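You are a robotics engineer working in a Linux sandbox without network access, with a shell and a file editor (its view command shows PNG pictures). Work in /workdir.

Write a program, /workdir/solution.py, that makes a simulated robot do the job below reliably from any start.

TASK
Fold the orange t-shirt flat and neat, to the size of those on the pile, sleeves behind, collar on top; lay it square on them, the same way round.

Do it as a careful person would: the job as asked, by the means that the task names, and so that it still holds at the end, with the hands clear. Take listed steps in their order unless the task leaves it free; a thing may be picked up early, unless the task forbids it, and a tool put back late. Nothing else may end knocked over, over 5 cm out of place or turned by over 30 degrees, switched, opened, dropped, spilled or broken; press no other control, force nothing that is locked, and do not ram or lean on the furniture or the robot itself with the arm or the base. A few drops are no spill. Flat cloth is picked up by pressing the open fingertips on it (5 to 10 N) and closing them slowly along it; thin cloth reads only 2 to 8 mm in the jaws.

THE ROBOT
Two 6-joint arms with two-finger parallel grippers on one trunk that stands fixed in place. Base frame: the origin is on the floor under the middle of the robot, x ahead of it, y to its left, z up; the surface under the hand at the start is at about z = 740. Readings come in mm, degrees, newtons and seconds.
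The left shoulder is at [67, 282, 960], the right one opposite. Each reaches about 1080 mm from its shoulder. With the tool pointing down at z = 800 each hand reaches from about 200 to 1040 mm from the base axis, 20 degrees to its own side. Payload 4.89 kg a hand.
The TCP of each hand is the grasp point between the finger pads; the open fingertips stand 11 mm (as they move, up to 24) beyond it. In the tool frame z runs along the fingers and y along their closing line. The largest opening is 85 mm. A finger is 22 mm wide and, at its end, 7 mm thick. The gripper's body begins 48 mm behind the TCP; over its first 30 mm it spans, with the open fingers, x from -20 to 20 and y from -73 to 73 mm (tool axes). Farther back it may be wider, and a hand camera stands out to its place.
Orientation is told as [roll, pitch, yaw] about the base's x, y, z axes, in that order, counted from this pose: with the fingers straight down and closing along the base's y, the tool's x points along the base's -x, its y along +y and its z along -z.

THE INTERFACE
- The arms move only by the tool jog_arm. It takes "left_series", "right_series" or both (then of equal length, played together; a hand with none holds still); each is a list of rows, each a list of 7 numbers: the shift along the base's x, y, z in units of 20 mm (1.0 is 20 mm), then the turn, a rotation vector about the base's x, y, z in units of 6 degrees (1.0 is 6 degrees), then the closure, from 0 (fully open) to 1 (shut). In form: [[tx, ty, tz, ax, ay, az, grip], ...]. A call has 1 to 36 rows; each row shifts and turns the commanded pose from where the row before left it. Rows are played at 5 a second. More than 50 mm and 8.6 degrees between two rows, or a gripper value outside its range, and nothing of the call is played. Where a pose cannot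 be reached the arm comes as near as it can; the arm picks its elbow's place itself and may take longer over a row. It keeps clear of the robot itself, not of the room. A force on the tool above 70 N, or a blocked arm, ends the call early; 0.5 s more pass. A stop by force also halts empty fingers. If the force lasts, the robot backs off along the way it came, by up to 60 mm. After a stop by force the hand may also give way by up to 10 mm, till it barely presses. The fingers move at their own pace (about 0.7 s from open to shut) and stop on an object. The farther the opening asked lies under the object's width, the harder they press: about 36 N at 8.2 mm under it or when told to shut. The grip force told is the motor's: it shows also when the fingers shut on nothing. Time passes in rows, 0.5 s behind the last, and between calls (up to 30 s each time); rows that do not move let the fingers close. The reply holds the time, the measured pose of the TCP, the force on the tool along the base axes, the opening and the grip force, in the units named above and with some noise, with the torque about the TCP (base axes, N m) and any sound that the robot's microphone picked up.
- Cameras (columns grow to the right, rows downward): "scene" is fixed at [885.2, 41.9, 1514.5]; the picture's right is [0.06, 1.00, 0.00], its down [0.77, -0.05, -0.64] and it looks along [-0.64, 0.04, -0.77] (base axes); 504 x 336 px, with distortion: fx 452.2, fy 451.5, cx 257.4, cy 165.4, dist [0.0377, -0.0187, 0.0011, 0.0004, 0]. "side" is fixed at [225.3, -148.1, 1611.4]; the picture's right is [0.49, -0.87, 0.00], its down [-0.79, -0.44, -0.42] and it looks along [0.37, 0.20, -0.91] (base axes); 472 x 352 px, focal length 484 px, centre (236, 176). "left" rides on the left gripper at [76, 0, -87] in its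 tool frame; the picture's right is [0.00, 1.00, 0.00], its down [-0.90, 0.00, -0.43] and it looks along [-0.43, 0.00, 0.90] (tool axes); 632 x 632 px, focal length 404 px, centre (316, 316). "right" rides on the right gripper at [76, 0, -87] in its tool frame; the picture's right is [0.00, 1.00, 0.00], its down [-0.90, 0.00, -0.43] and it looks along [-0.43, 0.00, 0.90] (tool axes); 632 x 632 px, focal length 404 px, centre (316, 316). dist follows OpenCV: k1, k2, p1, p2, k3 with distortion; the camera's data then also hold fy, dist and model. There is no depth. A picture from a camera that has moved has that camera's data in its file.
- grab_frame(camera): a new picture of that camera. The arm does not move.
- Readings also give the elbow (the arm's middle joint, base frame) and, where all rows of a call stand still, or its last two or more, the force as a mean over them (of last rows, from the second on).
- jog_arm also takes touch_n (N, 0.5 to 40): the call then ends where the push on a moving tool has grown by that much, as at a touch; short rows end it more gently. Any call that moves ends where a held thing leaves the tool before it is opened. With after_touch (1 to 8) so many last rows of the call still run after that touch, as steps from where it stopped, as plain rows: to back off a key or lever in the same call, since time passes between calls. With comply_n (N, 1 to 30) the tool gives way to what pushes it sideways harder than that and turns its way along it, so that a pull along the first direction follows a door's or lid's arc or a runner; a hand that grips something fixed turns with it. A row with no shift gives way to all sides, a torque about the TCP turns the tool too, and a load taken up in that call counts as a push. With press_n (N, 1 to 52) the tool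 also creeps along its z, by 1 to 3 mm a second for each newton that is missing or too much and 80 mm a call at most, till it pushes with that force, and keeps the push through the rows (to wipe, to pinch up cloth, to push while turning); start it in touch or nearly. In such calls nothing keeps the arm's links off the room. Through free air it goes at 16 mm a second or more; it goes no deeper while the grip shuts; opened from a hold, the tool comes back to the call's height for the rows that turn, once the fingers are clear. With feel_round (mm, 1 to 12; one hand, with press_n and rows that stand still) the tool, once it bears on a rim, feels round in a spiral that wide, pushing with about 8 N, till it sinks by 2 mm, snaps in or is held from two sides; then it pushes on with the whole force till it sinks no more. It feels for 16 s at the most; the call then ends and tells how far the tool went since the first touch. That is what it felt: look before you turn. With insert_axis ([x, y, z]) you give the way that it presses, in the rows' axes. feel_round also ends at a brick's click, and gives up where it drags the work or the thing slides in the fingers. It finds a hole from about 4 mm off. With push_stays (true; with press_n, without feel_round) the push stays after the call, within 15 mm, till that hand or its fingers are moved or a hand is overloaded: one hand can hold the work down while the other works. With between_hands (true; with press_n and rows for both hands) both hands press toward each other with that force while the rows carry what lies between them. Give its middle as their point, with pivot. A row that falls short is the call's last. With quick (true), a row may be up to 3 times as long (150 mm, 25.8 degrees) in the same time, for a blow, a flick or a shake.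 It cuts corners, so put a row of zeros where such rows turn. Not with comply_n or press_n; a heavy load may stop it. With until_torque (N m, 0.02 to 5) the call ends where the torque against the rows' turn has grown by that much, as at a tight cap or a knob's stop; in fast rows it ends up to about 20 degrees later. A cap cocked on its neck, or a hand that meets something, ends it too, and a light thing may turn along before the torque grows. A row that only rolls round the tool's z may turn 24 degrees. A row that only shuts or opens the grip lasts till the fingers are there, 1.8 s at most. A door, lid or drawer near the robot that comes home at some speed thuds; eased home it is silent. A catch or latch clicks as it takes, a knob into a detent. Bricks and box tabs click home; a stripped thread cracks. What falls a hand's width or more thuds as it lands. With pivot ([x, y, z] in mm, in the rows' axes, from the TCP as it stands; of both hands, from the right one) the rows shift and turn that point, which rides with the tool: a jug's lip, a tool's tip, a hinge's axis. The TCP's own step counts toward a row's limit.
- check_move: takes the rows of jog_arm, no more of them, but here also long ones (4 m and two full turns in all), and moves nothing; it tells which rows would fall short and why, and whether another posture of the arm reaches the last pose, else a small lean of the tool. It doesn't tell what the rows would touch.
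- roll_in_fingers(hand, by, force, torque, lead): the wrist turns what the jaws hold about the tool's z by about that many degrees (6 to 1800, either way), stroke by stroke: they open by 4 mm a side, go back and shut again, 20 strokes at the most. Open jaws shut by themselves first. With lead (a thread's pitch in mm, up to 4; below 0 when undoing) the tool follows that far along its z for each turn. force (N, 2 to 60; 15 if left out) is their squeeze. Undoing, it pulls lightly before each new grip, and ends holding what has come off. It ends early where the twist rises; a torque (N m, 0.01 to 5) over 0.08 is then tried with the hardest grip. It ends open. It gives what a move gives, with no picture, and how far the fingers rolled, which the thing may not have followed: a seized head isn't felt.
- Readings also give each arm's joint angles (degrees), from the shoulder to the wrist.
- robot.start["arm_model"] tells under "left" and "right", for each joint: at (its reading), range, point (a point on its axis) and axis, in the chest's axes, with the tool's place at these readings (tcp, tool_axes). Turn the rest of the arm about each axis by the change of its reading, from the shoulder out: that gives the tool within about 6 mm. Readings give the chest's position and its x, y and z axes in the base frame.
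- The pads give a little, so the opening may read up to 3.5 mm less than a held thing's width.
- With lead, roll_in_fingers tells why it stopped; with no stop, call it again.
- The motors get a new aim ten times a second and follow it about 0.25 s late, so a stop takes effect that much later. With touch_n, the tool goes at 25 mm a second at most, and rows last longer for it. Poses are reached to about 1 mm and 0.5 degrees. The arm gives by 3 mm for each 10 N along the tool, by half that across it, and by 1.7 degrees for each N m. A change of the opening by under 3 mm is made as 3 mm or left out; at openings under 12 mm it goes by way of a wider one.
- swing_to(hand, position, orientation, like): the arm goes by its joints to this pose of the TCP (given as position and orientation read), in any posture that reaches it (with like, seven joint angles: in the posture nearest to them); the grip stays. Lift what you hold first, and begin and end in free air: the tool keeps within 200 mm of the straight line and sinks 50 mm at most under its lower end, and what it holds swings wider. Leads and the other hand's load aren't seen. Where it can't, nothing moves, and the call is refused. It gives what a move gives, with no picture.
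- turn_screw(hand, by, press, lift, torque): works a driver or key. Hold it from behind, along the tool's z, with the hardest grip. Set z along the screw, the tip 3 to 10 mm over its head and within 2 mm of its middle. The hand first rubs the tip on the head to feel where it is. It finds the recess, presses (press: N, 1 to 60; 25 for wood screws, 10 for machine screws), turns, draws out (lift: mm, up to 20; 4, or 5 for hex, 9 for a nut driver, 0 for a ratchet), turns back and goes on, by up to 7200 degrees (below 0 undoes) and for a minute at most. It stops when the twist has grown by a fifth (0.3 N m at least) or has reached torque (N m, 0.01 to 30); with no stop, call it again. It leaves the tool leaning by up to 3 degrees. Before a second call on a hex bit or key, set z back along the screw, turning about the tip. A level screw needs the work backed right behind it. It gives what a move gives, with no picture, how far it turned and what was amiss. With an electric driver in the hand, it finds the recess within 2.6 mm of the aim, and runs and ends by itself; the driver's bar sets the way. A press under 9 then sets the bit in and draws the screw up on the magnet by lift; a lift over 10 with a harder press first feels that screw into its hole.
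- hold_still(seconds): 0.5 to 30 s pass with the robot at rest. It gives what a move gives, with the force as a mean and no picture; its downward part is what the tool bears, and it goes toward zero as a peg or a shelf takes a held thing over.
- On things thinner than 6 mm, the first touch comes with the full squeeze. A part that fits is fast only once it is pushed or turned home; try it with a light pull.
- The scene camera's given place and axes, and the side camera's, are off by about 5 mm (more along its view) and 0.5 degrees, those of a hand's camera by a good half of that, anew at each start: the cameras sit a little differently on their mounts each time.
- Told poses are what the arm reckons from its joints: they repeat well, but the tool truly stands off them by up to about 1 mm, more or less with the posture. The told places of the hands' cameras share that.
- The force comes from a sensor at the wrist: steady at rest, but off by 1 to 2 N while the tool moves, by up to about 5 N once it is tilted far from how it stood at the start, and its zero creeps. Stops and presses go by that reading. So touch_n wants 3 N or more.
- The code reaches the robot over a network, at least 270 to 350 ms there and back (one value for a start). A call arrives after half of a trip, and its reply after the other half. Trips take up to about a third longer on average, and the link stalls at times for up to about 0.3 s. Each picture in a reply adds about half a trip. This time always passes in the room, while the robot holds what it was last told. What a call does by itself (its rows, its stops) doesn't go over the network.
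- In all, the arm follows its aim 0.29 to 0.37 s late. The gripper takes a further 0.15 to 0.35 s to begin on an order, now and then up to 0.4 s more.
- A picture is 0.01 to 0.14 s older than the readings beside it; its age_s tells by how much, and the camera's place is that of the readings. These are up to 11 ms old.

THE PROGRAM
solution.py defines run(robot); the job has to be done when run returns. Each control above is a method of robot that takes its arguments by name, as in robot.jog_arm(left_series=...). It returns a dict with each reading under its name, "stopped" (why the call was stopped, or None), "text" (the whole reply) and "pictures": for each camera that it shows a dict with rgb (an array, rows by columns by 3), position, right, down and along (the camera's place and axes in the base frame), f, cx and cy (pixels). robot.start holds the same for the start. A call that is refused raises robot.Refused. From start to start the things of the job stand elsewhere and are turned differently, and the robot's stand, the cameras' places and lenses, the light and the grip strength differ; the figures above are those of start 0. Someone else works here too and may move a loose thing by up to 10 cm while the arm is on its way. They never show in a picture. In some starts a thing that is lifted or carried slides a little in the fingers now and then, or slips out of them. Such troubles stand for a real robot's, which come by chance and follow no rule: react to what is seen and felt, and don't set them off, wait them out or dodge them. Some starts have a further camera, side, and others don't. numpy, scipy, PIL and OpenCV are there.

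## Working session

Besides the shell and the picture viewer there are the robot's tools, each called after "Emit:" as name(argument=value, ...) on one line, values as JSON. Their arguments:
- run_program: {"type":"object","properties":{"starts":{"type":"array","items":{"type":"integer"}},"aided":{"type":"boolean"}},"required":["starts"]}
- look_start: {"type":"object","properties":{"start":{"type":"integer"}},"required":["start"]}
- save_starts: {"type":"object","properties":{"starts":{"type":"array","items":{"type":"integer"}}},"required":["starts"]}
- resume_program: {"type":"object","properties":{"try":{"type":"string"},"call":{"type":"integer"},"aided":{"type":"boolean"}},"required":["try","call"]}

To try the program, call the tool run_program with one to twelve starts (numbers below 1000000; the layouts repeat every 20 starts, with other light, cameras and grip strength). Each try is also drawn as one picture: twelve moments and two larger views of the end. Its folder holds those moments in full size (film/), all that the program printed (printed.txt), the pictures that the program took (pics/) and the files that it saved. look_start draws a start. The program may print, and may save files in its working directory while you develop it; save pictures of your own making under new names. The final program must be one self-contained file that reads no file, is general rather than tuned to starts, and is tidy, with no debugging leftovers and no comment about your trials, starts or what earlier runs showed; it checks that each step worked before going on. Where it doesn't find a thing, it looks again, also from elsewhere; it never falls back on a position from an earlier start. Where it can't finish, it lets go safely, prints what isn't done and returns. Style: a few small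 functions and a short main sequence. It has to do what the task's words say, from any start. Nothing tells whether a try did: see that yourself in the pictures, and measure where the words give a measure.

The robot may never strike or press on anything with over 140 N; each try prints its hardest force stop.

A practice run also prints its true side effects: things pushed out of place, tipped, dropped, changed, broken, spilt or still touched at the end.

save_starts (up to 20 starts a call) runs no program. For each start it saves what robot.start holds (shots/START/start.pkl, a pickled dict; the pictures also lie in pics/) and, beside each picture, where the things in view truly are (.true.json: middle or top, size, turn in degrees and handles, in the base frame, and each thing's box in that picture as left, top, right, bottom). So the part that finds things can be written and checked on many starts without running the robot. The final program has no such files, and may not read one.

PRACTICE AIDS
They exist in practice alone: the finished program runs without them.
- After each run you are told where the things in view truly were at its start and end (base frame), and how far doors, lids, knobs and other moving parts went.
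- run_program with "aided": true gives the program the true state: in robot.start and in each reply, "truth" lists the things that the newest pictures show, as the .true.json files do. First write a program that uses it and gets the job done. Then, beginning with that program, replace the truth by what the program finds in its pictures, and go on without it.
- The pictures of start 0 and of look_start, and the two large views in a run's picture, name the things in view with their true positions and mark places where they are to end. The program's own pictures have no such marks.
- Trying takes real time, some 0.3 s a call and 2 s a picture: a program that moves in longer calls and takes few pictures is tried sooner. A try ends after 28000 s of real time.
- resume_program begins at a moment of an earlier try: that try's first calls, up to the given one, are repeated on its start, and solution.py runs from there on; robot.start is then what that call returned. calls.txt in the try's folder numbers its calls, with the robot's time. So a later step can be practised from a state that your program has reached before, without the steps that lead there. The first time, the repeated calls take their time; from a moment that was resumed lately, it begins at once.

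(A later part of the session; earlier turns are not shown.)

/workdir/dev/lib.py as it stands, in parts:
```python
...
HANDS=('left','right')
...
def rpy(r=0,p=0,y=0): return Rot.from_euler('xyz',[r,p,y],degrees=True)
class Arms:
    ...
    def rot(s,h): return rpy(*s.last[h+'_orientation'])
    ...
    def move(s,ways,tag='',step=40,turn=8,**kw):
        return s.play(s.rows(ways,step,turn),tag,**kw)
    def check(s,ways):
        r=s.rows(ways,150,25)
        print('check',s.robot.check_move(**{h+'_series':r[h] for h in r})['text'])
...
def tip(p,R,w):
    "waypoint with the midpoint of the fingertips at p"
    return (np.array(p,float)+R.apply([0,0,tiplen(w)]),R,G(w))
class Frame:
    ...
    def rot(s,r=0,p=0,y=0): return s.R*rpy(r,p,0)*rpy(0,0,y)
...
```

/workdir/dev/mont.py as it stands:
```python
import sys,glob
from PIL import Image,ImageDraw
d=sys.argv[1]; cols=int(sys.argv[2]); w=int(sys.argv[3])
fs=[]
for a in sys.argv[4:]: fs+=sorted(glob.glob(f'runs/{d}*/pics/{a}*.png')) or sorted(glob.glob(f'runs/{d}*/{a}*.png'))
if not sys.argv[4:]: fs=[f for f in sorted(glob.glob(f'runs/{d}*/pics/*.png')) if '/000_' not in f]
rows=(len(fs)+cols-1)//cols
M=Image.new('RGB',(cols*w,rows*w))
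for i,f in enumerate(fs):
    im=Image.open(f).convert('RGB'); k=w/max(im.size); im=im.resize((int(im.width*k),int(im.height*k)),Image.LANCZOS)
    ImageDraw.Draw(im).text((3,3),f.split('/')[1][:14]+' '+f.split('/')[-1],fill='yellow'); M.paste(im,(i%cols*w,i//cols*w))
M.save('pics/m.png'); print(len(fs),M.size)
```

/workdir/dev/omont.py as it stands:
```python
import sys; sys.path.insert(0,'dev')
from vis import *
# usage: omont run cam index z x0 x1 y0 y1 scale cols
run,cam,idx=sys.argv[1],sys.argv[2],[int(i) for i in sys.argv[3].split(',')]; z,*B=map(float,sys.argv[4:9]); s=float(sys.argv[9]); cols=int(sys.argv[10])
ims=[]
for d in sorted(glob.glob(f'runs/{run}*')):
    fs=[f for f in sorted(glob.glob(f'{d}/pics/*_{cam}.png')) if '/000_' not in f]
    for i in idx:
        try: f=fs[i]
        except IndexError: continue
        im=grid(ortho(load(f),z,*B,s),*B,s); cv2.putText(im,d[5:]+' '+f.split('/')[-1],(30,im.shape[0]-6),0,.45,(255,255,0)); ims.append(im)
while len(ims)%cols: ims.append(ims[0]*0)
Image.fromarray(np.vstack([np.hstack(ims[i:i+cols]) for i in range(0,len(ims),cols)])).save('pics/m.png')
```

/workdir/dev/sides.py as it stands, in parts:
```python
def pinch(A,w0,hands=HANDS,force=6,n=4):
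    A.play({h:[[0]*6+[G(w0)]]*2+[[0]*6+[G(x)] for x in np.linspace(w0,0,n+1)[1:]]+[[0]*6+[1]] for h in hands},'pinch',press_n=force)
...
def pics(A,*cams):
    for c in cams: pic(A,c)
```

```bash
cd /workdir; ls runs/005_start0; cat runs/005_start0/log.txt | uniq | tail -n +12; grep -h pinch runs/005*/log.txt | cut -c1-150;  ls runs/005_start0/pics | grep png | tr '\n' ' '
```

```text
calls.txt
film
film.png
log.txt
pics
printed.txt
solution.py
look       t=55.2 real=471 l (451 330 1050) (0 20 0) F(0 -0 1) w85.2 g0 | r (600 -0 1170) (0 20 0) F(0 1 1) w85.2 g0  
   truth  c (510 40 746) top 761.0 own (259 -15 757) (254 70 758) (636 -1 753) (625 98 749) neck (733 49 742) 0.58
above      t=60.3 real=476 l (711 127 773) (0 -0 -87) F(0 -0 0) w48.4 g0 | r (718 -29 772) (0 0 93) F(0 0 0) w48.0 g0  
pinch      t=69.6 real=540 l (711 127 768) (-0 -0 -87) F(-1 0 6) w2.4 g20 | r (718 -28 768) (0 0 93) F(-1 0 6) w2.4 g30  
   truth  c (531 40 746) top 763.0 own (280 -15 757) (275 70 758) (659 0 753) (647 99 749) neck (752 50 744) 0.56
arc1       t=74.3 real=639 l (405 111 920) (0 -0 -87) F(0 0 -0) w2.4 g20 | r (413 -45 920) (-0 0 93) F(0 0 -0) w2.4 g30  
   truth  c (424 34 785) top 917.0 own (280 -15 757) (275 72 758) (354 78 795) (371 -22 781) neck (462 25 904) 0.3
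   truth  c (424 34 785) top 917.0 own (280 -15 757) (275 72 758) (354 82 795) (372 -25 780) neck (462 25 904) 0.31
   truth  c (424 34 785) top 917.0 own (280 -15 757) (275 72 758) (354 85 794) (372 -27 780) neck (462 25 904) 0.31
arc2       t=78.5 real=706 l (304 106 789) (-0 0 -87) F(0 0 1) w2.4 g19 | r (313 -50 789) (0 -0 93) F(0 -0 0) w2.4 g30  
   truth  c (388 33 754) top 813.0 own (281 -15 757) (276 73 758) (334 77 746) (365 -24 749) neck (339 25 795) 0.28
release    t=82.3 real=791 l (250 103 833) (0 -0 -87) F(-0 0 -0) w26.4 g0 | r (257 -53 833) (-0 0 93) F(0 0 0) w26.4 g0  
up         t=84.7 real=807 l (301 184 870) (-0 0 -87) F(0 -0 -0) w85.2 g0 | r (317 -128 870) (0 -0 93) F(-0 1 0) w85.2 g0  
   truth  c (383 31 753) top 778.0 own (279 -14 754) (275 74 756) (333 77 747) (362 -24 750) neck (263 24 746) 0.29
look       t=90.4 real=813 l (450 331 1050) (0 20 0) F(0 -0 1) w85.2 g0 | r (600 -0 1170) (0 20 0) F(-0 0 0) w85.2 g0  
   truth  c (383 31 753) top 778.0 own (279 -14 754) (275 74 756) (333 77 747) (362 -24 750) neck (263 24 746) 0.29
above      t=95.2 real=820 r (390 32 781) (-0 0 -87) F(0 1 0) w85.2 g0  
spin       t=99.1 real=851 r (390 32 766) (-0 0 3) F(-0 0 1) w85.2 g0  
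   truth  c (390 26 752) top 783.0 own (327 -66 756) (277 4 755) (322 39 747) (405 -34 748) neck (300 -43 748) 0.28
spin       t=103.2 real=885 r (390 32 761) (-0 0 93) F(0 0 3) w85.2 g0  
up         t=104.9 real=896 r (390 32 860) (-0 -0 93) F(0 0 0) w85.2 g0  
look       t=109.4 real=899 l (450 330 1050) (-0 20 0) F(0 -1 1) w85.2 g0 | r (600 -0 1171) (0 20 0) F(-0 0 0) w85.2 g0  
   truth  c (396 32 752) top 786.0 own (484 -37 756) (409 -83 756) (378 -35 748) (455 44 749) neck (458 -61 748) 0.28
pinch      t=16.0 real=220 l (637 -221 767) (-0 -0 3) F(-1 1 6) w3.6 g15 | r (286 -140 767) (0 -0 3) F(0 1 6) w3.6 g25  
pinch      t=43.6 real=416 l (269 179 766) (-0 -0 3) F(0 1 5) w5.6 g6 | r (610 295 767) (-0 0 3) F(0 -1 6) w3.2 g12  
pinch      t=69.6 real=540 l (711 127 768) (-0 -0 -87) F(-1 0 6) w2.4 g20 | r (718 -28 768) (0 0 93) F(-1 0 6) w2.4 g30  
pinch      t=9.9 real=100 l (637 -221 766) (0 -0 3) F(-1 2 6) w3.1 g29 | r (285 -139 766) (0 0 3) F(0 1 6) w4.0 g21  
pinch      t=40.2 real=376 l (269 179 766) (0 -0 3) F(1 -0 6) w3.6 g18 | r (610 296 766) (-0 0 3) F(-1 -1 6) w3.1 g13  
pinch      t=65.8 real=511 l (711 126 767) (0 0 -87) F(-2 1 6) w2.3 g9 | r (718 -28 768) (-0 0 93) F(-1 0 6) w3.1 g11  
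pinch      t=10.9 real=104 l (637 -220 766) (0 0 3) F(-1 1 6) w3.2 g21 | r (285 -139 766) (0 -0 3) F(0 1 6) w3.5 g21  
pinch      t=33.0 real=348 l (269 178 766) (0 -0 3) F(-0 0 4) w3.2 g21 | r (609 296 765) (-0 0 3) F(-1 -2 8) w2.9 g6  
pinch      t=60.7 real=493 l (712 127 768) (0 -0 -87) F(-1 0 6) w3.5 g5 | r (719 -28 767) (-0 0 93) F(0 1 6) w3.5 g6  
pinch      t=9.6 real=81 l (637 -221 766) (-0 -0 3) F(-0 1 6) w3.2 g24 | r (285 -139 766) (-0 -0 3) F(0 1 6) w3.6 g30  
pinch      t=26.9 real=252 l (269 179 766) (0 -0 3) F(1 0 6) w3.6 g37 | r (609 296 766) (-0 -0 3) F(-1 -2 8) w3.2 g23  
pinch      t=52.4 real=421 l (712 128 768) (-0 -0 -87) F(-0 -0 6) w2.0 g14 | r (720 -29 768) (0 0 93) F(-1 -1 5) w2.3 g27  
pinch      t=13.9 real=159 l (636 -221 766) (0 -0 3) F(-1 1 7) w3.2 g11 | r (286 -140 766) (0 -0 3) F(-0 1 6) w8.5 g3  
pinch      t=32.1 real=349 l (269 179 766) (-0 0 3) F(-0 0 6) w4.0 g25 | r (610 296 767) (-0 -0 3) F(-0 -2 6) w3.2 g25  
pinch      t=54.4 real=502 l (264 103 768) (0 0 -87) F(-0 1 6) w4.4 g25 | r (271 -52 768) (-0 0 93) F(1 1 5) w5.6 g16  
pinch      t=9.4 real=83 l (637 -221 766) (0 0 3) F(-1 1 6) w3.1 g25 | r (285 -139 766) (0 -0 3) F(1 0 6) w4.1 g23  
pinch      t=31.6 real=341 l (270 179 766) (0 0 3) F(-0 -0 6) w2.7 g35 | r (610 296 766) (-0 -0 3) F(-1 -1 6) w3.1 g26  
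pinch      t=52.9 real=443 l (264 104 768) (0 -0 -87) F(1 -1 6) w4.4 g35 | r (272 -52 768) (-0 0 93) F(-0 -0 6) w4.8 g30  
pinch      t=13.2 real=144 l (636 -221 766) (0 -0 3) F(-0 1 6) w2.5 g34 | r (286 -140 766) (0 -0 3) F(-0 0 6) w4.0 g21  
pinch      t=39.8 real=402 l (269 178 766) (-0 0 3) F(0 -0 6) w3.5 g12 | r (609 296 766) (-0 0 3) F(-0 -1 6) w2.8 g26  
pinch      t=64.7 real=513 l (263 104 768) (0 -0 -87) F(-1 0 6) w5.5 g22 | r (272 -52 768) (0 0 93) F(1 -0 6) w4.0 g28  
pinch      t=18.3 real=231 l (637 -221 766) (0 0 3) F(-1 0 6) w3.3 g28 | r (285 -140 766) (-0 0 3) F(-1 -0 7) w3.5 g11  
pinch      t=36.2 real=381 l (269 179 766) (-0 -0 3) F(0 -0 1) w3.5 g28 | r (609 295 767) (-0 -0 3) F(-0 -0 4) w3.3 g24  
pinch      t=57.9 real=505 l (263 103 768) (0 0 -87) F(1 -1 6) w5.3 g28 | r (272 -52 768) (0 0 93) F(-0 1 6) w5.5 g18  
000_left.png 000_right.png 000_scene.png 000_side.png 018_right.png 023_left.png 024_right.png 026_left.png 028_right.png 029_scene.png 031_left.png 032_right.png 036_left.png 037_right.png 040_right.png 044_right.png 049_right.png 
```

```bash
cd /workdir; python3 dev/omont.py 005 right -3 752 200 800 -130 230 1.0 4; cp pics/m.png pics/m1.png;  python3 dev/omont.py 005 right -1 752 200 800 -160 240 1.2 4; cp pics/m.png pics/m2.png; python3 dev/mont.py 005_start[06] 4 400 023 026 031 036
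```

```text
4 (1600, 400)
```

View /workdir/pics/m1.png

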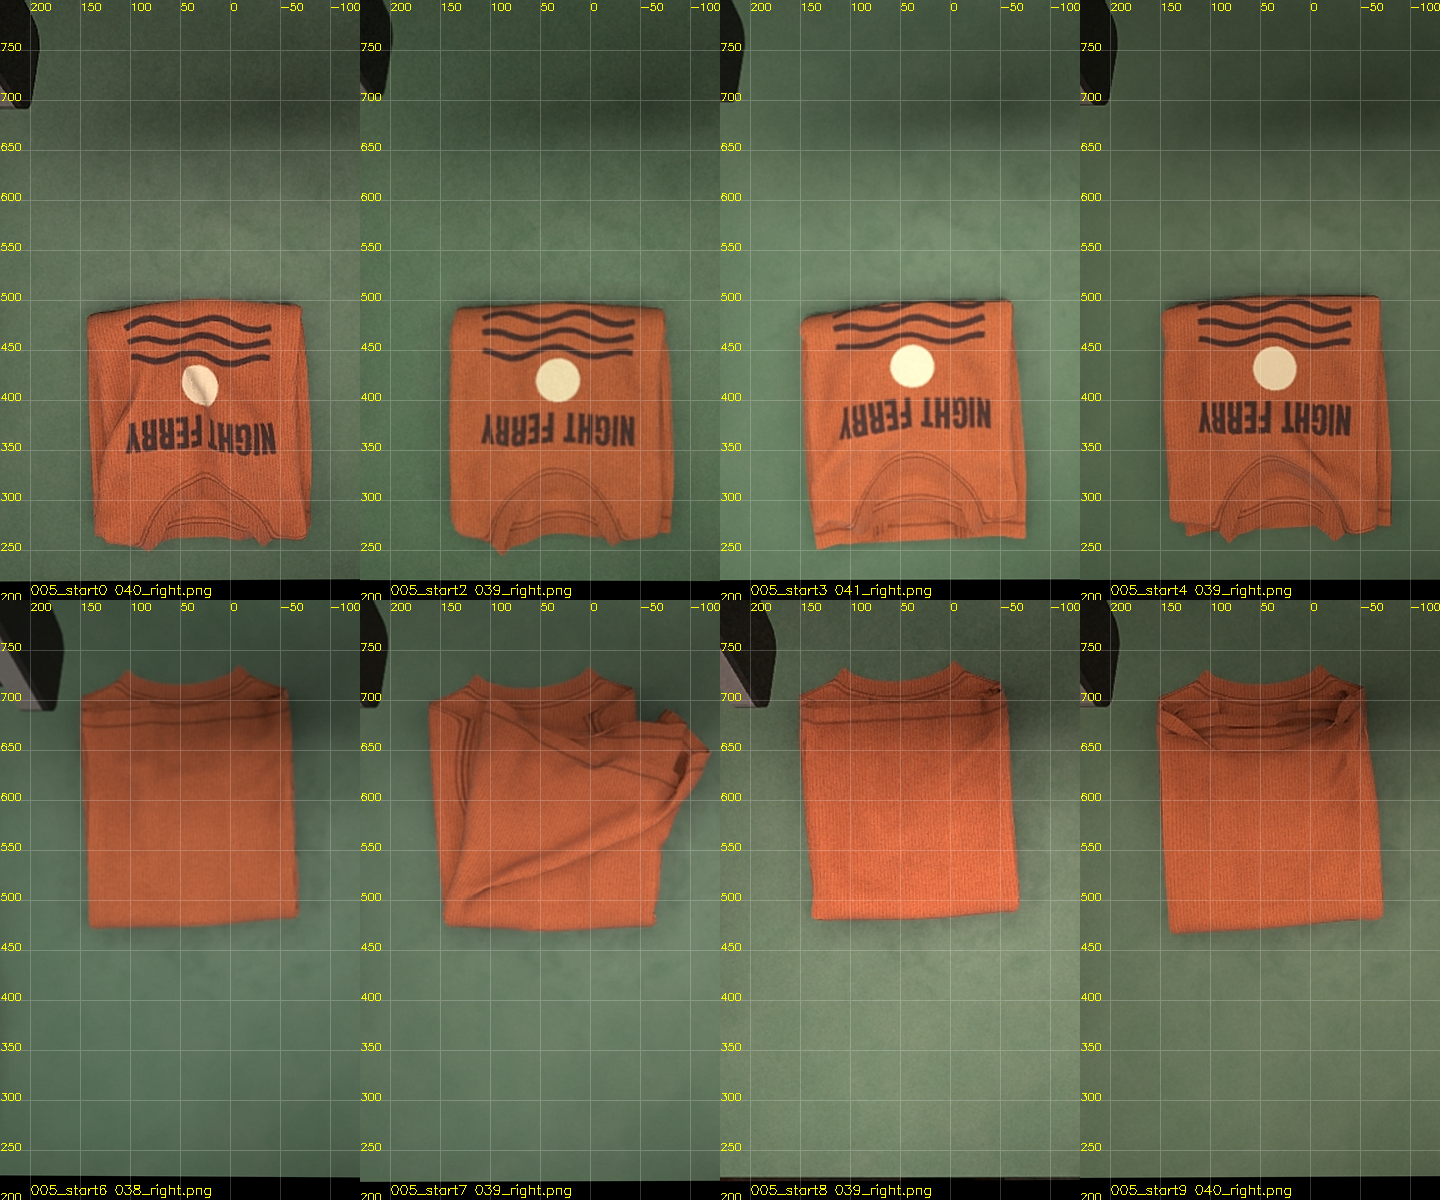

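View /workdir/pics/m2.png

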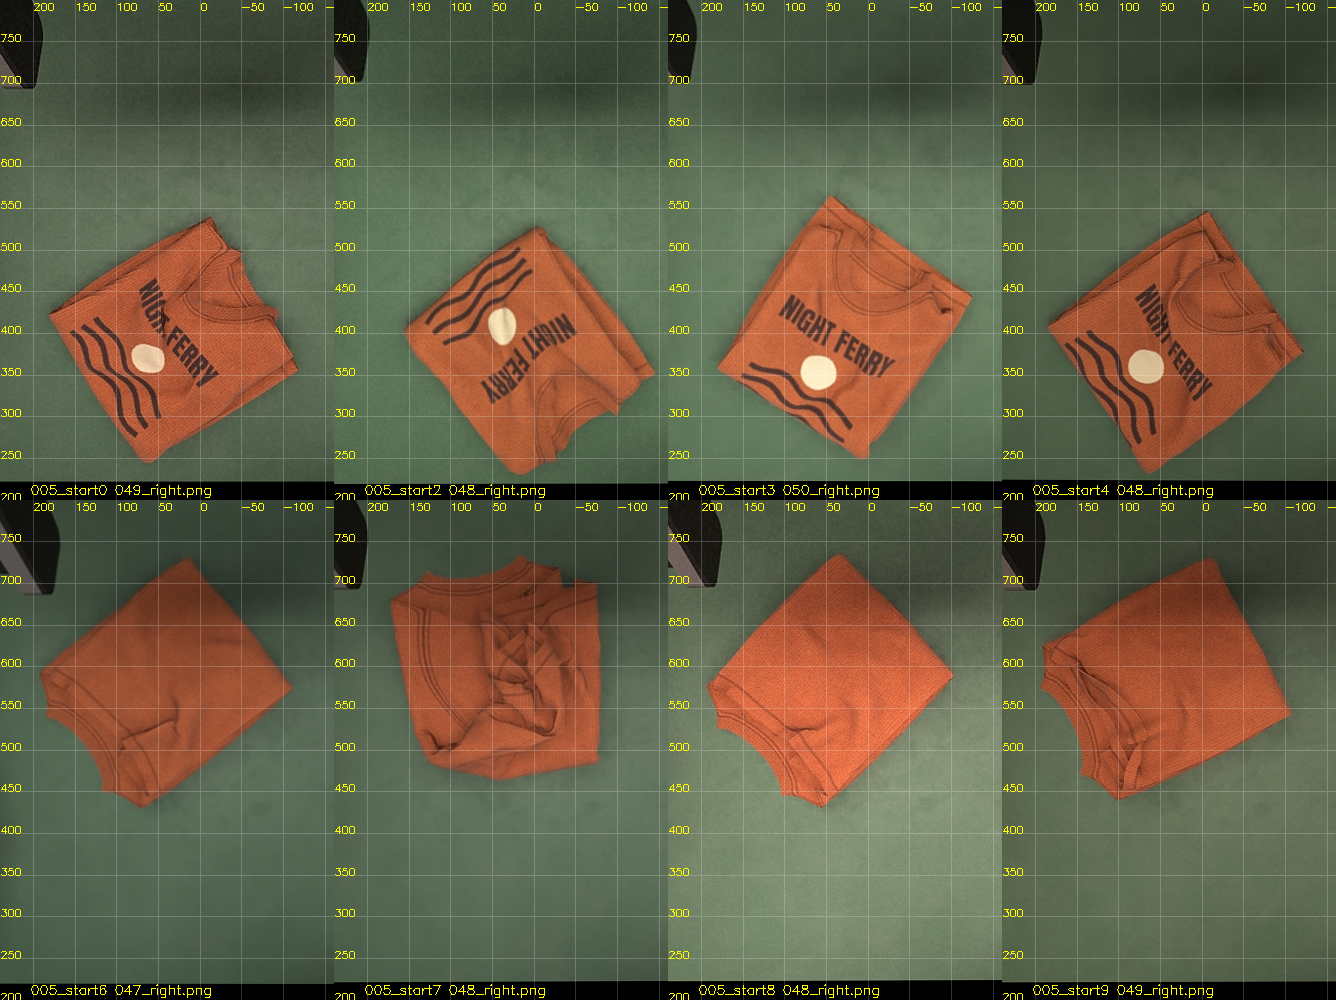

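View /workdir/pics/m.png

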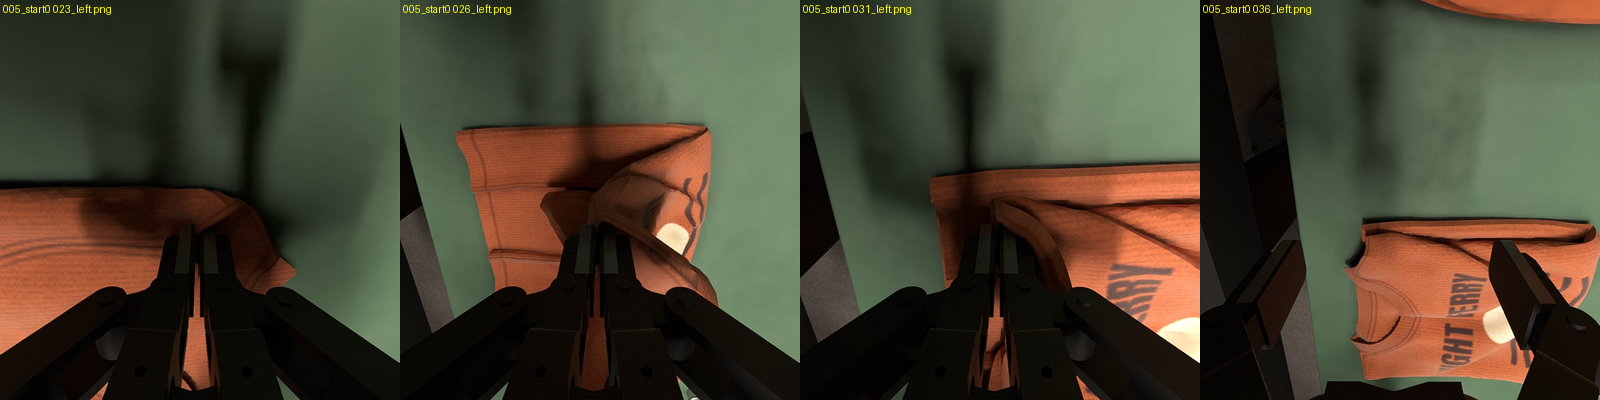

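```bash
cd /workdir; cat runs/005_start7/log.txt | uniq | sed -n 15,23p | cut -c1-250; for s in 0 2 3 4 6 8 9; do echo $s; uniq runs/005_start$s/log.txt | grep -A1 look | grep truth | head -2; done; python3 - <<'E'
import glob
from PIL import Image,ImageDraw
fs=[]
for s in (3,7,8):
    l=sorted(glob.glob(f'runs/005_start{s}/pics/*_left.png'))[1:]; sc=sorted(glob.glob(f'runs/005_start{s}/pics/*_scene.png'))[1:]
    fs+=l[:4]
w=420;M=Image.new('RGB',(4*w,3*w))
for i,f in enumerate(fs):
    im=Image.open(f).convert('RGB').resize((w,w)); ImageDraw.Draw(im).text((3,3),f,fill='yellow'); M.paste(im,(i%4*w,i//4*w))
M.save('pics/m.png')
E
```

```text
pinch      t=52.9 real=443 l (264 104 768) (0 -0 -87) F(1 -1 6) w4.4 g35 | r (272 -52 768) (-0 0 93) F(-0 -0 6) w4.8 g30  
   truth  c (494 41 746) top 768.0 own (262 -24 768) (248 70 763) (619 3 755) (605 103 749) neck (716 54 742) 0.55
arc1       t=57.3 real=492 l (573 120 864) (-27 0 -87) F(1 0 -0) w4.4 g35 | r (581 -37 864) (27 -0 93) F(-1 -1 1) w4.4 g28  
   truth  c (559 44 763) top 867.0 own (569 -5 864) (561 85 867) (619 3 755) (605 103 749) neck (716 54 742) 0.32
arc2       t=61.1 real=527 l (677 125 783) (-40 -0 -87) F(2 -0 0) w4.1 g35 | r (686 -30 783) (40 0 93) F(-1 -1 1) w4.4 g28  
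   truth  c (587 46 752) top 789.0 own (673 0 786) (669 91 789) (623 4 749) (606 103 746) neck (716 54 742) 0.29
release    t=64.0 real=554 l (710 127 791) (-40 0 -87) F(1 0 0) w25.8 g0 | r (713 -29 790) (40 -0 93) F(-1 -1 1) w26.5 g0  
up         t=66.3 real=575 l (658 202 870) (0 0 -87) F(0 0 -0) w85.3 g0 | r (674 -110 871) (0 0 93) F(0 0 0) w84.7 g0  
   truth  c (583 36 751) top 786.0 own (687 -88 742) (702 87 745) (622 3 752) (606 103 747) neck (716 54 742) 0.33
0
   truth  c (510 40 746) top 761.0 own (259 -15 757) (254 70 758) (636 -1 753) (625 98 749) neck (733 49 742) 0.58
   truth  c (383 31 753) top 778.0 own (279 -14 754) (275 74 756) (333 77 747) (362 -24 750) neck (263 24 746) 0.29
2
   truth  c (510 40 746) top 761.0 own (263 -14 756) (259 56 758) (637 -1 755) (625 96 750) neck (733 55 742) 0.57
   truth  c (381 28 752) top 778.0 own (270 -20 750) (268 60 755) (362 -11 745) (358 77 761) neck (262 30 748) 0.29
3
   truth  c (510 41 746) top 763.0 own (259 -15 757) (263 66 755) (640 5 755) (631 94 751) neck (733 50 742) 0.57
   truth  c (386 33 752) top 780.0 own (263 -15 756) (266 69 753) (370 -9 746) (369 81 761) neck (282 28 746) 0.29
4
   truth  c (510 40 746) top 761.0 own (260 -12 757) (260 62 758) (638 0 751) (624 100 753) neck (733 51 742) 0.55
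   truth  c (394 33 752) top 781.0 own (279 -17 755) (277 59 754) (379 2 745) (372 82 754) neck (281 25 746) 0.28
6
   truth  c (511 41 746) top 761.0 own (261 -14 756) (261 63 757) (641 1 753) (623 94 752) neck (733 54 742) 0.56
   truth  c (592 44 750) top 776.0 own (706 5 747) (700 89 747) (630 -2 749) (613 91 750) neck (722 51 742) 0.29
8
   truth  c (511 40 746) top 764.0 own (261 -15 757) (256 62 757) (635 -4 750) (624 101 749) neck (734 53 742) 0.56
   truth  c (591 44 751) top 779.0 own (707 9 747) (703 89 747) (627 -3 749) (613 100 748) neck (721 53 742) 0.29
9
   truth  c (510 40 746) top 760.0 own (260 -15 756) (256 62 757) (637 -2 755) (621 99 751) neck (733 51 742) 0.57
   truth  c (589 42 751) top 784.0 own (706 5 748) (701 92 748) (622 -5 754) (608 97 749) neck (719 47 742) 0.29
```

View /workdir/pics/m.png

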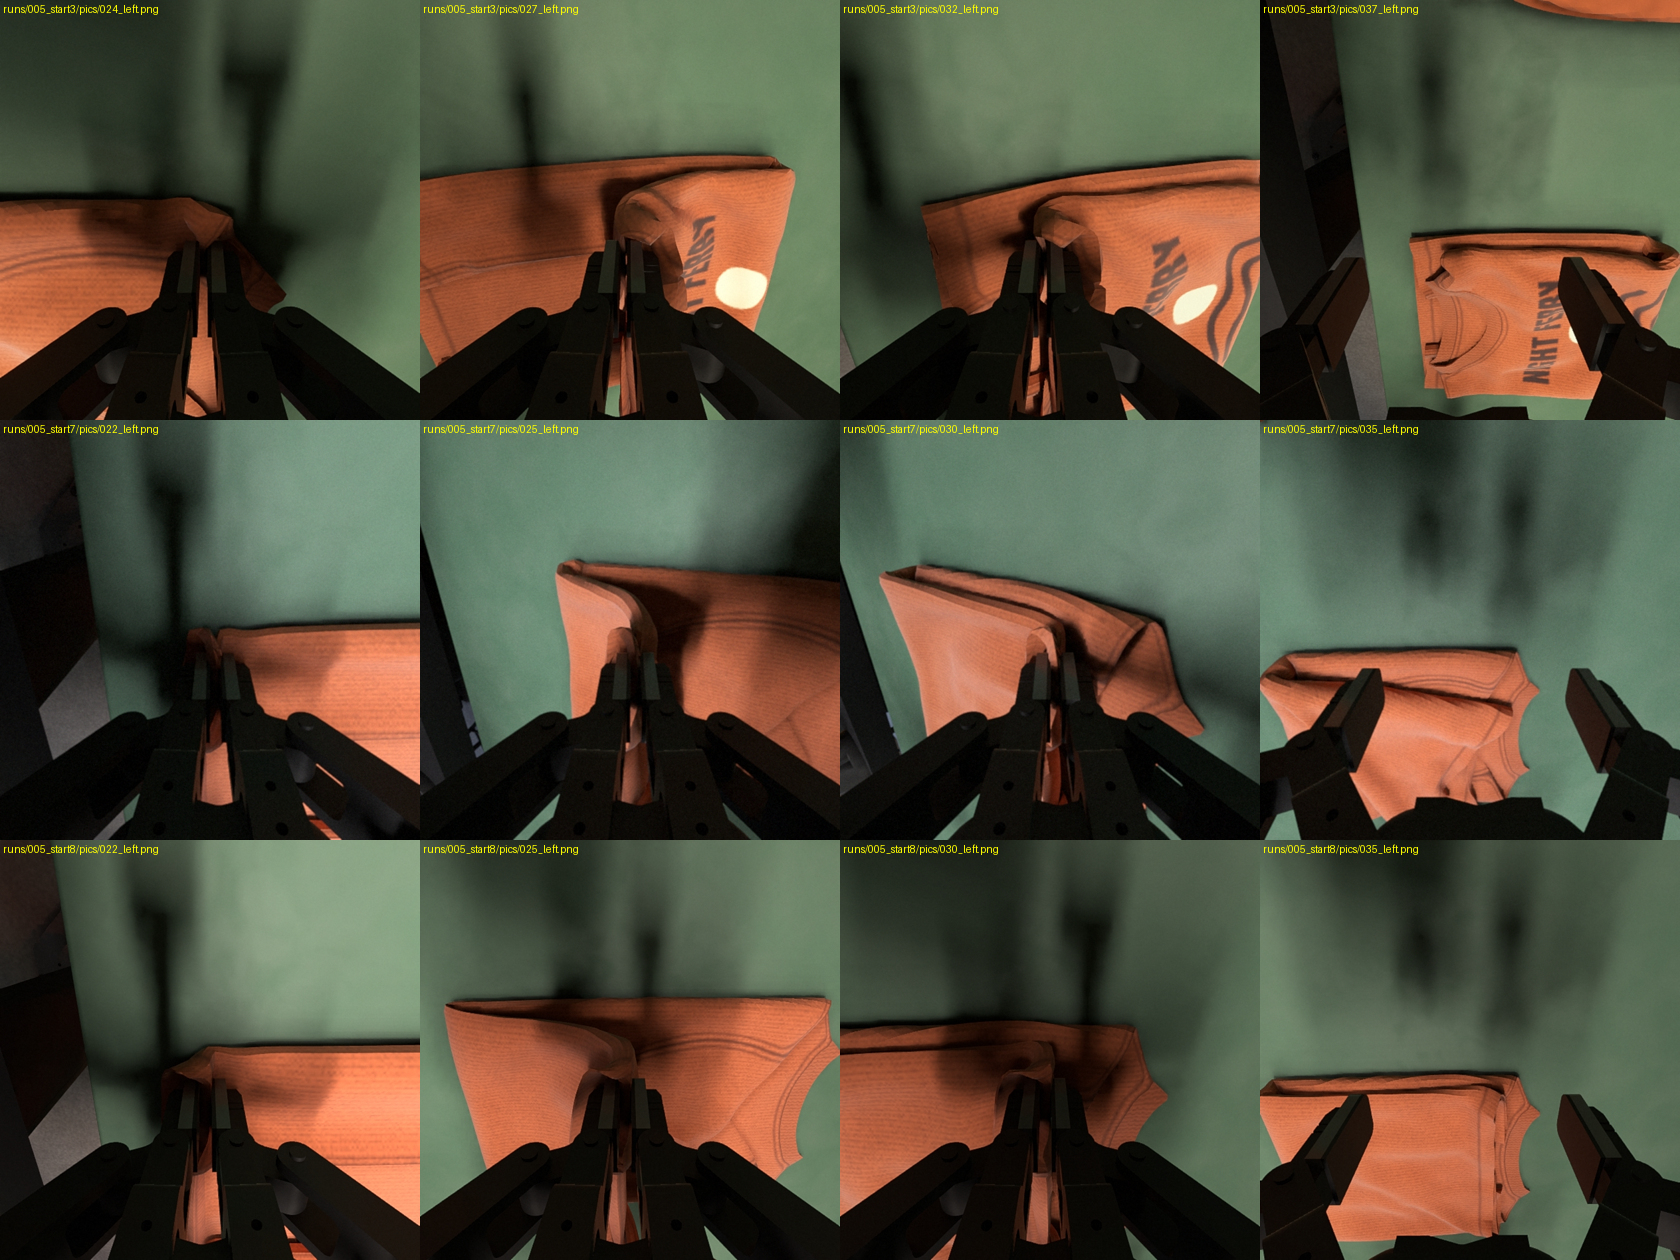

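```bash
cd /workdir; sed -n 26,32p runs/005_start8/calls.txt; grep look runs/005_start8/log.txt | cut -c1-40; cat >> dev/lib.py <<'E'
def lookat(cam,target,yaw=None):
    cam=np.array(cam,float); d=np.array(target,float)-cam
    yaw=np.degrees(np.arctan2(d[1],d[0])); down=np.degrees(np.arctan2(np.hypot(d[0],d[1]),-d[2]))
    R=rpy(0,25.5-down,yaw)
    return (cam-R.apply([-76,0,87]),R,0)
E
cat > dev/e4.py <<'E'
def run(robot):
    A=Arms(robot)
    F=Frame((486,39),2.5)   # fold edge middle
    w0=56; bite=45; mid=bite-w0/2; h='left'
    R=F.rot(0,0,-90)
    A.move({'right':[(None,None,None),lookat((520,-400,1000),(520,40,860))],h:[(None,None,None),(None,None,None)]},'cam')
    A.move({h:[tip(F(mid,0,100),R,w0),tip(F(mid,0,12),R,w0)]},'above')
    pinch(A,w0,[h],n=5)
    pics(A,'left','right')
    L=215
    A.move({h:[tip(F(mid+L-L*np.cos(t),0,5+(L+20)*np.sin(t)),R,0) for t in np.radians(np.arange(10,71,10))]+[tip(F(mid+150,0,330),R,0)]},'lift')
    pics(A,'right')
    A.move({h:[tip(F(mid+100,50,330),F.rot(),0)]},'turn')
    pics(A,'right','side')
    P=Frame((373,404),3)
    A.move({h:[tip(P(130,0,330),P.rot(0,0,90),0)],'right':[lookat((400,-50,950),(400,400,850))]},'turn')
    pics(A,'right','side')
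    L=225
    w={h:[tip(P(125,0,45+L),P.rot(0,0,90),0)]+[tip(P(122-L*np.sin(t),0,55+(L-25)*np.cos(t)),P.rot(0,20*np.sin(t),90),0) for t in np.radians(np.arange(10,91,10))]}
    A.check(w)
    A.move({h:w[h][:5]},'lay')
    pics(A,'right')
    A.move({h:w[h][5:]},'lay')
    pics(A,'right')
    R=P.rot(0,20,90)
    A.move({h:[tip(P(122-L,0,62),R,40)]*2+[tip(P(122-L+10,0,150),R,40)]},'release',step=20)
    pics(A,'right')
    A.move({h:[([450,380,1000],rpy(0,25,0),0)]},'look')
    pics(A,'left')
E
cat dev/lib.py dev/sides.py dev/e4.py > solution.py
```

```text
26 78.5 s grab_frame
27 79.0 s grab_frame
28 83.2 s jog_arm
29 83.5 s grab_frame
30 87.6 s jog_arm
31 91.4 s jog_arm
32 91.7 s grab_frame
look       t=51.4 real=445 l (451 331 10
look       t=83.2 real=624 l (451 331 10
look       t=101.5 real=827 l (449 331 1
```

Emit:
resume_program(try="005_start8", call=29, aided=true)

```text
start 8: the program ran to its end; ended at 122 s after 22 calls; force stops 0; side effects: none; picture: runs/006_start8/film.png
truly, at the start (base frame, mm): orange t-shirt middle [514.0, 40.0, 742.0], its own corners (two of the hem, then the upper outer ends) [[264.0, -155.0, 742.0], [245.0, 209.0, 743.0], [626.0, 321.0, 743.0], [655.0, -227.0, 743.0]], the middle of its top edge [738.0, 52.0, 742.0], 100% lying open; player knob middle [590.0, -305.0, 748.0], turned -90.0 degrees; player knob middle [660.0, -300.0, 748.0], turned -90.0 degrees; motor pulley middle [570.0, -365.0, 748.0], turned -90.0 degrees; folded orange t-shirt middle [373.0, 404.0, 771.0], turned -87.0 degrees; folded orange t-shirt middle [383.0, 411.0, 750.0], turned -89.0 degrees; idler wheel middle [565.0, -427.0, 746.0], turned -90.0 degrees; small platter middle [705.0, -435.0, 746.0], turned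 -80.0 degrees; single adapter middle [560.0, -500.0, 746.0], turned -90.0 degrees
truly, at the end (base frame, mm): orange t-shirt middle [325.0, 402.0, 800.0], its own corners (two of the hem, then the upper outer ends) [[405.0, 477.0, 784.0], [419.0, 303.0, 787.0], [376.0, 434.0, 789.0], [351.0, 369.0, 818.0]], the middle of its top edge [448.0, 401.0, 783.0], 23% lying open; folded orange t-shirt middle [373.0, 404.0, 771.0], turned -87.0 degrees; folded orange t-shirt middle [383.0, 411.0, 750.0], turned -89.0 degrees
```

```bash
cd /workdir; uniq runs/006*/log.txt; python3 dev/mont.py 006 4 450
```

```text
cam        t=87.6 real=3 r (520 -284 996) (-0 -47 90) F(-1 1 2) w85.2 g0 | l (451 330 1050) (-0 20 -0) F(2 -0 -0) w84.8 g0  
above      t=91.6 real=12 l (503 40 772) (0 -0 -87) F(-0 0 0) w56.0 g0  
pinch      t=95.7 real=73 l (504 40 770) (0 -0 -87) F(1 1 5) w6.8 g19  
   truth  c (574 43 751) top 779.0 own (688 8 747) (682 88 747) (608 -4 749) (594 99 748) neck (703 52 742) 0.27
lift       t=100.0 real=137 l (652 46 1091) (0 0 -88) F(-0 -0 -1) w6.8 g18  
   truth  c (653 45 984) top 1091.0 own (645 15 874) (669 74 873) (646 21 947) (638 74 958) neck (688 51 860) 0.09
turn       t=103.9 real=175 l (601 94 1093) (-0 -0 3) F(0 0 -1) w6.5 g17  
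   truth  c (604 98 983) top 1093.0 own (630 87 874) (580 119 870) (624 86 946) (576 85 956) neck (605 131 860) 0.09
   truth  c (605 100 983) top 1093.0 own (630 90 874) (582 125 871) (624 88 946) (577 88 956) neck (607 137 861) 0.09
turn       t=108.5 real=219 l (503 412 1095) (-0 0 93) F(0 -0 -1) w6.5 g17 | r (400 65 956) (-0 -52 90) F(-1 0 2) w85.2 g0  
   truth  c (498 413 982) top 1095.0 own (505 438 874) (484 367 860) (511 432 945) (509 383 957) neck (463 412 861) 0.09
   truth  c (500 414 982) top 1095.0 own (508 440 874) (488 369 859) (513 434 946) (510 384 957) neck (466 415 860) 0.09
check every row is in reach
lay        t=112.1 real=253 l (355 403 971) (13 0 93) F(1 0 -1) w6.5 g17  
   truth  c (372 405 863) top 972.0 own (411 470 786) (419 306 783) (381 432 790) (394 383 852) neck (464 404 783) 0.14
lay        t=114.6 real=275 l (278 399 818) (20 -0 93) F(1 0 3) w6.0 g17  
   truth  c (326 403 799) top 847.0 own (404 477 785) (419 304 787) (376 434 791) (348 371 816) neck (448 401 783) 0.22
release    t=117.3 real=294 l (288 400 909) (20 0 93) F(1 -0 -1) w40.0 g0  
   truth  c (325 402 800) top 856.0 own (405 477 784) (419 303 787) (376 434 789) (351 369 818) neck (448 401 783) 0.23
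look       t=121.2 real=299 l (450 380 1001) (-0 25 0) F(1 -0 -1) w84.8 g0  
   truth  c (325 402 800) top 856.0 own (405 477 784) (419 303 787) (376 434 789) (351 369 818) neck (448 401 783) 0.23
12 (1800, 1350)
```

View /workdir/pics/m.png

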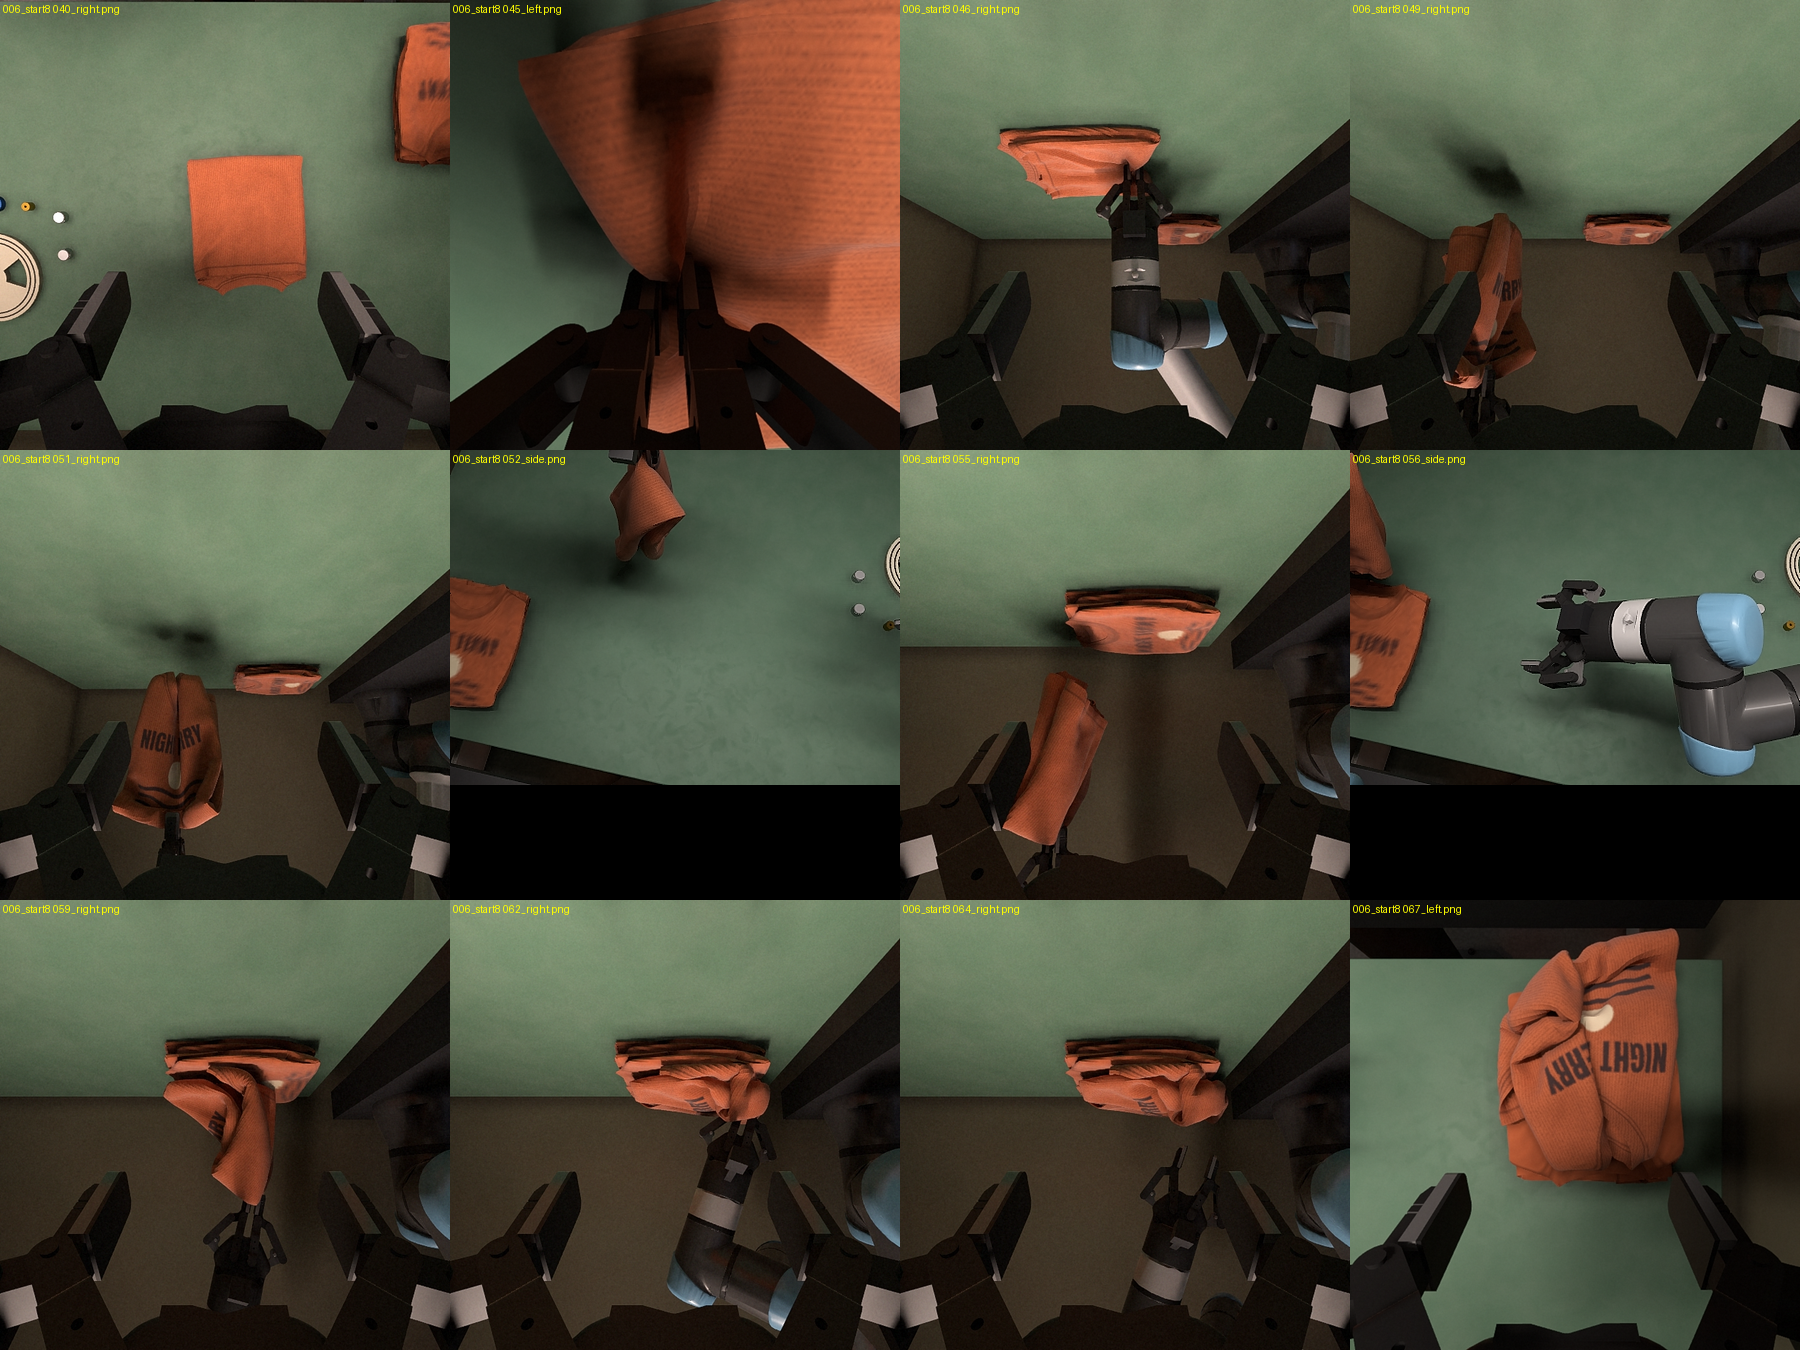

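```bash
cd /workdir; cat > dev/e5.py <<'E'
def run(robot):
    A=Arms(robot)
    F=Frame((486,39),2.5)   # fold edge middle
    w0=58; bite=50; mid=105-bite+w0/2
    U={'right':35,'left':188}; Y={'right':0,'left':0}
    W=lambda F,v,z,t,w:{h:tip(F(U[h],v,z),F.rot(t,0,Y[h]),w) for h in HANDS}
    S=lambda *L:{h:[x[h] for x in L] for h in HANDS}
    P=Frame((373,404),3); P=Frame(P(-122,0,0),3)
    L=175
    lift=[W(F,mid-L+L*np.cos(t),5+(L+15)*np.sin(t),0,0) for t in np.radians(np.arange(10,71,10))]+[W(F,mid-100,290,10,0)]
    carry=[W(P,112,290,45,0)]
    lay=[W(P,110,50+L,45,0)]+[W(P,105-L*np.sin(t),62+(L-25)*np.cos(t),45*np.cos(t),0) for t in np.radians(np.arange(10,91,10))]
    A.move({'left':[tip(F(U['left']+40,mid+60,150),F.rot(),w0)],'right':[tip(F(U['right']-40,mid-60,150),F.rot(),w0)]},'pre')
    A.check(S(W(F,mid,100,-5,w0),W(F,mid,14,-5,w0),*lift,*carry,*lay))
    A.move(S(W(F,mid,100,-5,w0),W(F,mid,14,-5,w0)),'above')
    pinch(A,w0,n=5)
    pics(A,'left','right','side')
    A.move(S(*lift),'lift')
    pics(A,'right','side','scene')
    A.move(S(*carry),'carry')
    pics(A,'right','side')
    A.move(S(*lay[:5]),'lay')
    pics(A,'right','side')
    A.move(S(*lay[5:]),'lay')
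    pics(A,'right','left')
    e=105-L
    A.move(S(W(P,e,62,0,30),W(P,e,62,0,30),W(P,e-50,62,0,30),W(P,e-60,130,0,30)),'release',step=20)
    A.move({'right':[([300,50,1000],rpy(),0),lookat((400,-50,950),(400,400,800))],'left':[(None,None,0),([450,380,1000],rpy(0,25,0),0)]},'look')
    pics(A,'left','right')
E
cat dev/lib.py dev/sides.py dev/e5.py > solution.py
```

```text
(no output)
```

Emit:
resume_program(try="005_start8", call=29, aided=true)

```text
start 8: the program ran to its end; ended at 109 s after 24 calls; force stops 0; side effects: none; picture: runs/007_start8/film.png
truly, at the start (base frame, mm): orange t-shirt middle [514.0, 40.0, 742.0], its own corners (two of the hem, then the upper outer ends) [[264.0, -155.0, 742.0], [245.0, 209.0, 743.0], [626.0, 321.0, 743.0], [655.0, -227.0, 743.0]], the middle of its top edge [738.0, 52.0, 742.0], 100% lying open; player knob middle [590.0, -305.0, 748.0], turned -90.0 degrees; player knob middle [660.0, -300.0, 748.0], turned -90.0 degrees; motor pulley middle [570.0, -365.0, 748.0], turned -90.0 degrees; folded orange t-shirt middle [373.0, 404.0, 771.0], turned -87.0 degrees; folded orange t-shirt middle [383.0, 411.0, 750.0], turned -89.0 degrees; idler wheel middle [565.0, -427.0, 746.0], turned -90.0 degrees; small platter middle [705.0, -435.0, 746.0], turned -80.0 degrees; single adapter middle [560.0, -500.0, 746.0], turned -90.0 degrees
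truly, at the end (base frame, mm): orange t-shirt middle [591.0, 44.0, 751.0], its own corners (two of the hem, then the upper outer ends) [[707.0, 9.0, 747.0], [703.0, 89.0, 747.0], [627.0, -3.0, 749.0], [613.0, 100.0, 748.0]], the middle of its top edge [721.0, 53.0, 742.0], 29% lying open; folded orange t-shirt middle [373.0, 404.0, 771.0], turned -87.0 degrees; folded orange t-shirt middle [383.0, 411.0, 750.0], turned -89.0 degrees
```

```bash
cd /workdir; uniq runs/007*/log.txt | cut -c1-600; python3 dev/mont.py 007 5 380
```

```text
pre        t=86.4 real=2 l (707 192 909) (0 0 3) F(0 0 0) w58.0 g0 | r (480 62 910) (0 0 2) F(0 -0 1) w58.5 g0  
check left hand would fall short: row 1, 2 (row 1: the arm would meet the other arm; short by 29.0 mm and 2.0 degrees; another posture of the arm reaches the last pose)
right hand would fall short: row 1, 2 (row 1: the arm would meet the other arm; short by 22.0 mm and 1.0 degrees; another posture of the arm reaches the last pose)
above      t=88.3 real=3 l (678 146 870) (-4 -0 2) F(-0 -0 -0) w58.0 g0 | r (506 107 874) (-4 -0 2) F(-0 -1 1) w58.5 g0  
pinch      t=92.0 real=5 l (679 145 855) (-4 -0 2) F(-0 -0 0) w0.0 g27 | r (505 106 859) (-4 -0 2) F(1 0 1) w0.0 g24  
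   truth  c (591 44 751) top 779.0 own (707 9 747) (703 89 747) (627 -3 749) (613 100 748) neck (721 53 742) 0.29
lift       t=94.3 real=8 l (679 145 855) (-4 -0 2) F(-0 -0 -0) w0.0 g27 | r (506 106 859) (-4 -0 2) F(0 -0 0) w0.0 g24 stopped in row 1 (left hand): the arm was blocked (arm near the other arm); the commanded  
   truth  c (591 44 751) top 779.0 own (707 9 747) (703 89 747) (627 -3 749) (613 100 748) neck (721 53 742) 0.29
carry      t=96.8 real=11 l (677 148 856) (-4 -0 2) F(-0 0 -1) w0.0 g27 | r (488 137 873) (0 -0 2) F(0 -1 0) w0.0 g25  
   truth  c (591 44 751) top 779.0 own (707 9 747) (703 89 747) (627 -3 749) (613 100 748) neck (721 53 742) 0.29
lay        t=98.8 real=13 l (672 156 859) (-2 0 2) F(-0 0 -0) w0.0 g26 | r (471 166 882) (4 -0 2) F(0 -0 0) w0.0 g24  
   truth  c (591 44 751) top 779.0 own (707 9 747) (703 89 747) (627 -3 749) (613 100 748) neck (721 53 742) 0.29
lay        t=100.8 real=15 l (651 174 864) (0 -0 2) F(-0 -0 -0) w0.0 g28 | r (447 190 887) (7 -0 2) F(0 -0 1) w0.0 g24  
   truth  c (591 44 751) top 779.0 own (707 9 747) (703 89 747) (627 -3 749) (613 100 748) neck (721 53 742) 0.29
release    t=103.2 real=17 l (630 191 860) (0 -0 2) F(0 0 -0) w30.0 g0 | r (426 210 878) (6 -0 2) F(1 -1 1) w30.0 g0  
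look       t=107.9 real=19 r (400 65 945) (-0 -46 90) F(-1 1 2) w84.8 g0 | l (450 379 1001) (0 25 0) F(2 -0 -1) w85.2 g0  
   truth  c (591 44 751) top 779.0 own (707 9 747) (703 89 747) (627 -3 749) (613 100 748) neck (721 53 742) 0.29
15 (1900, 1140)
```

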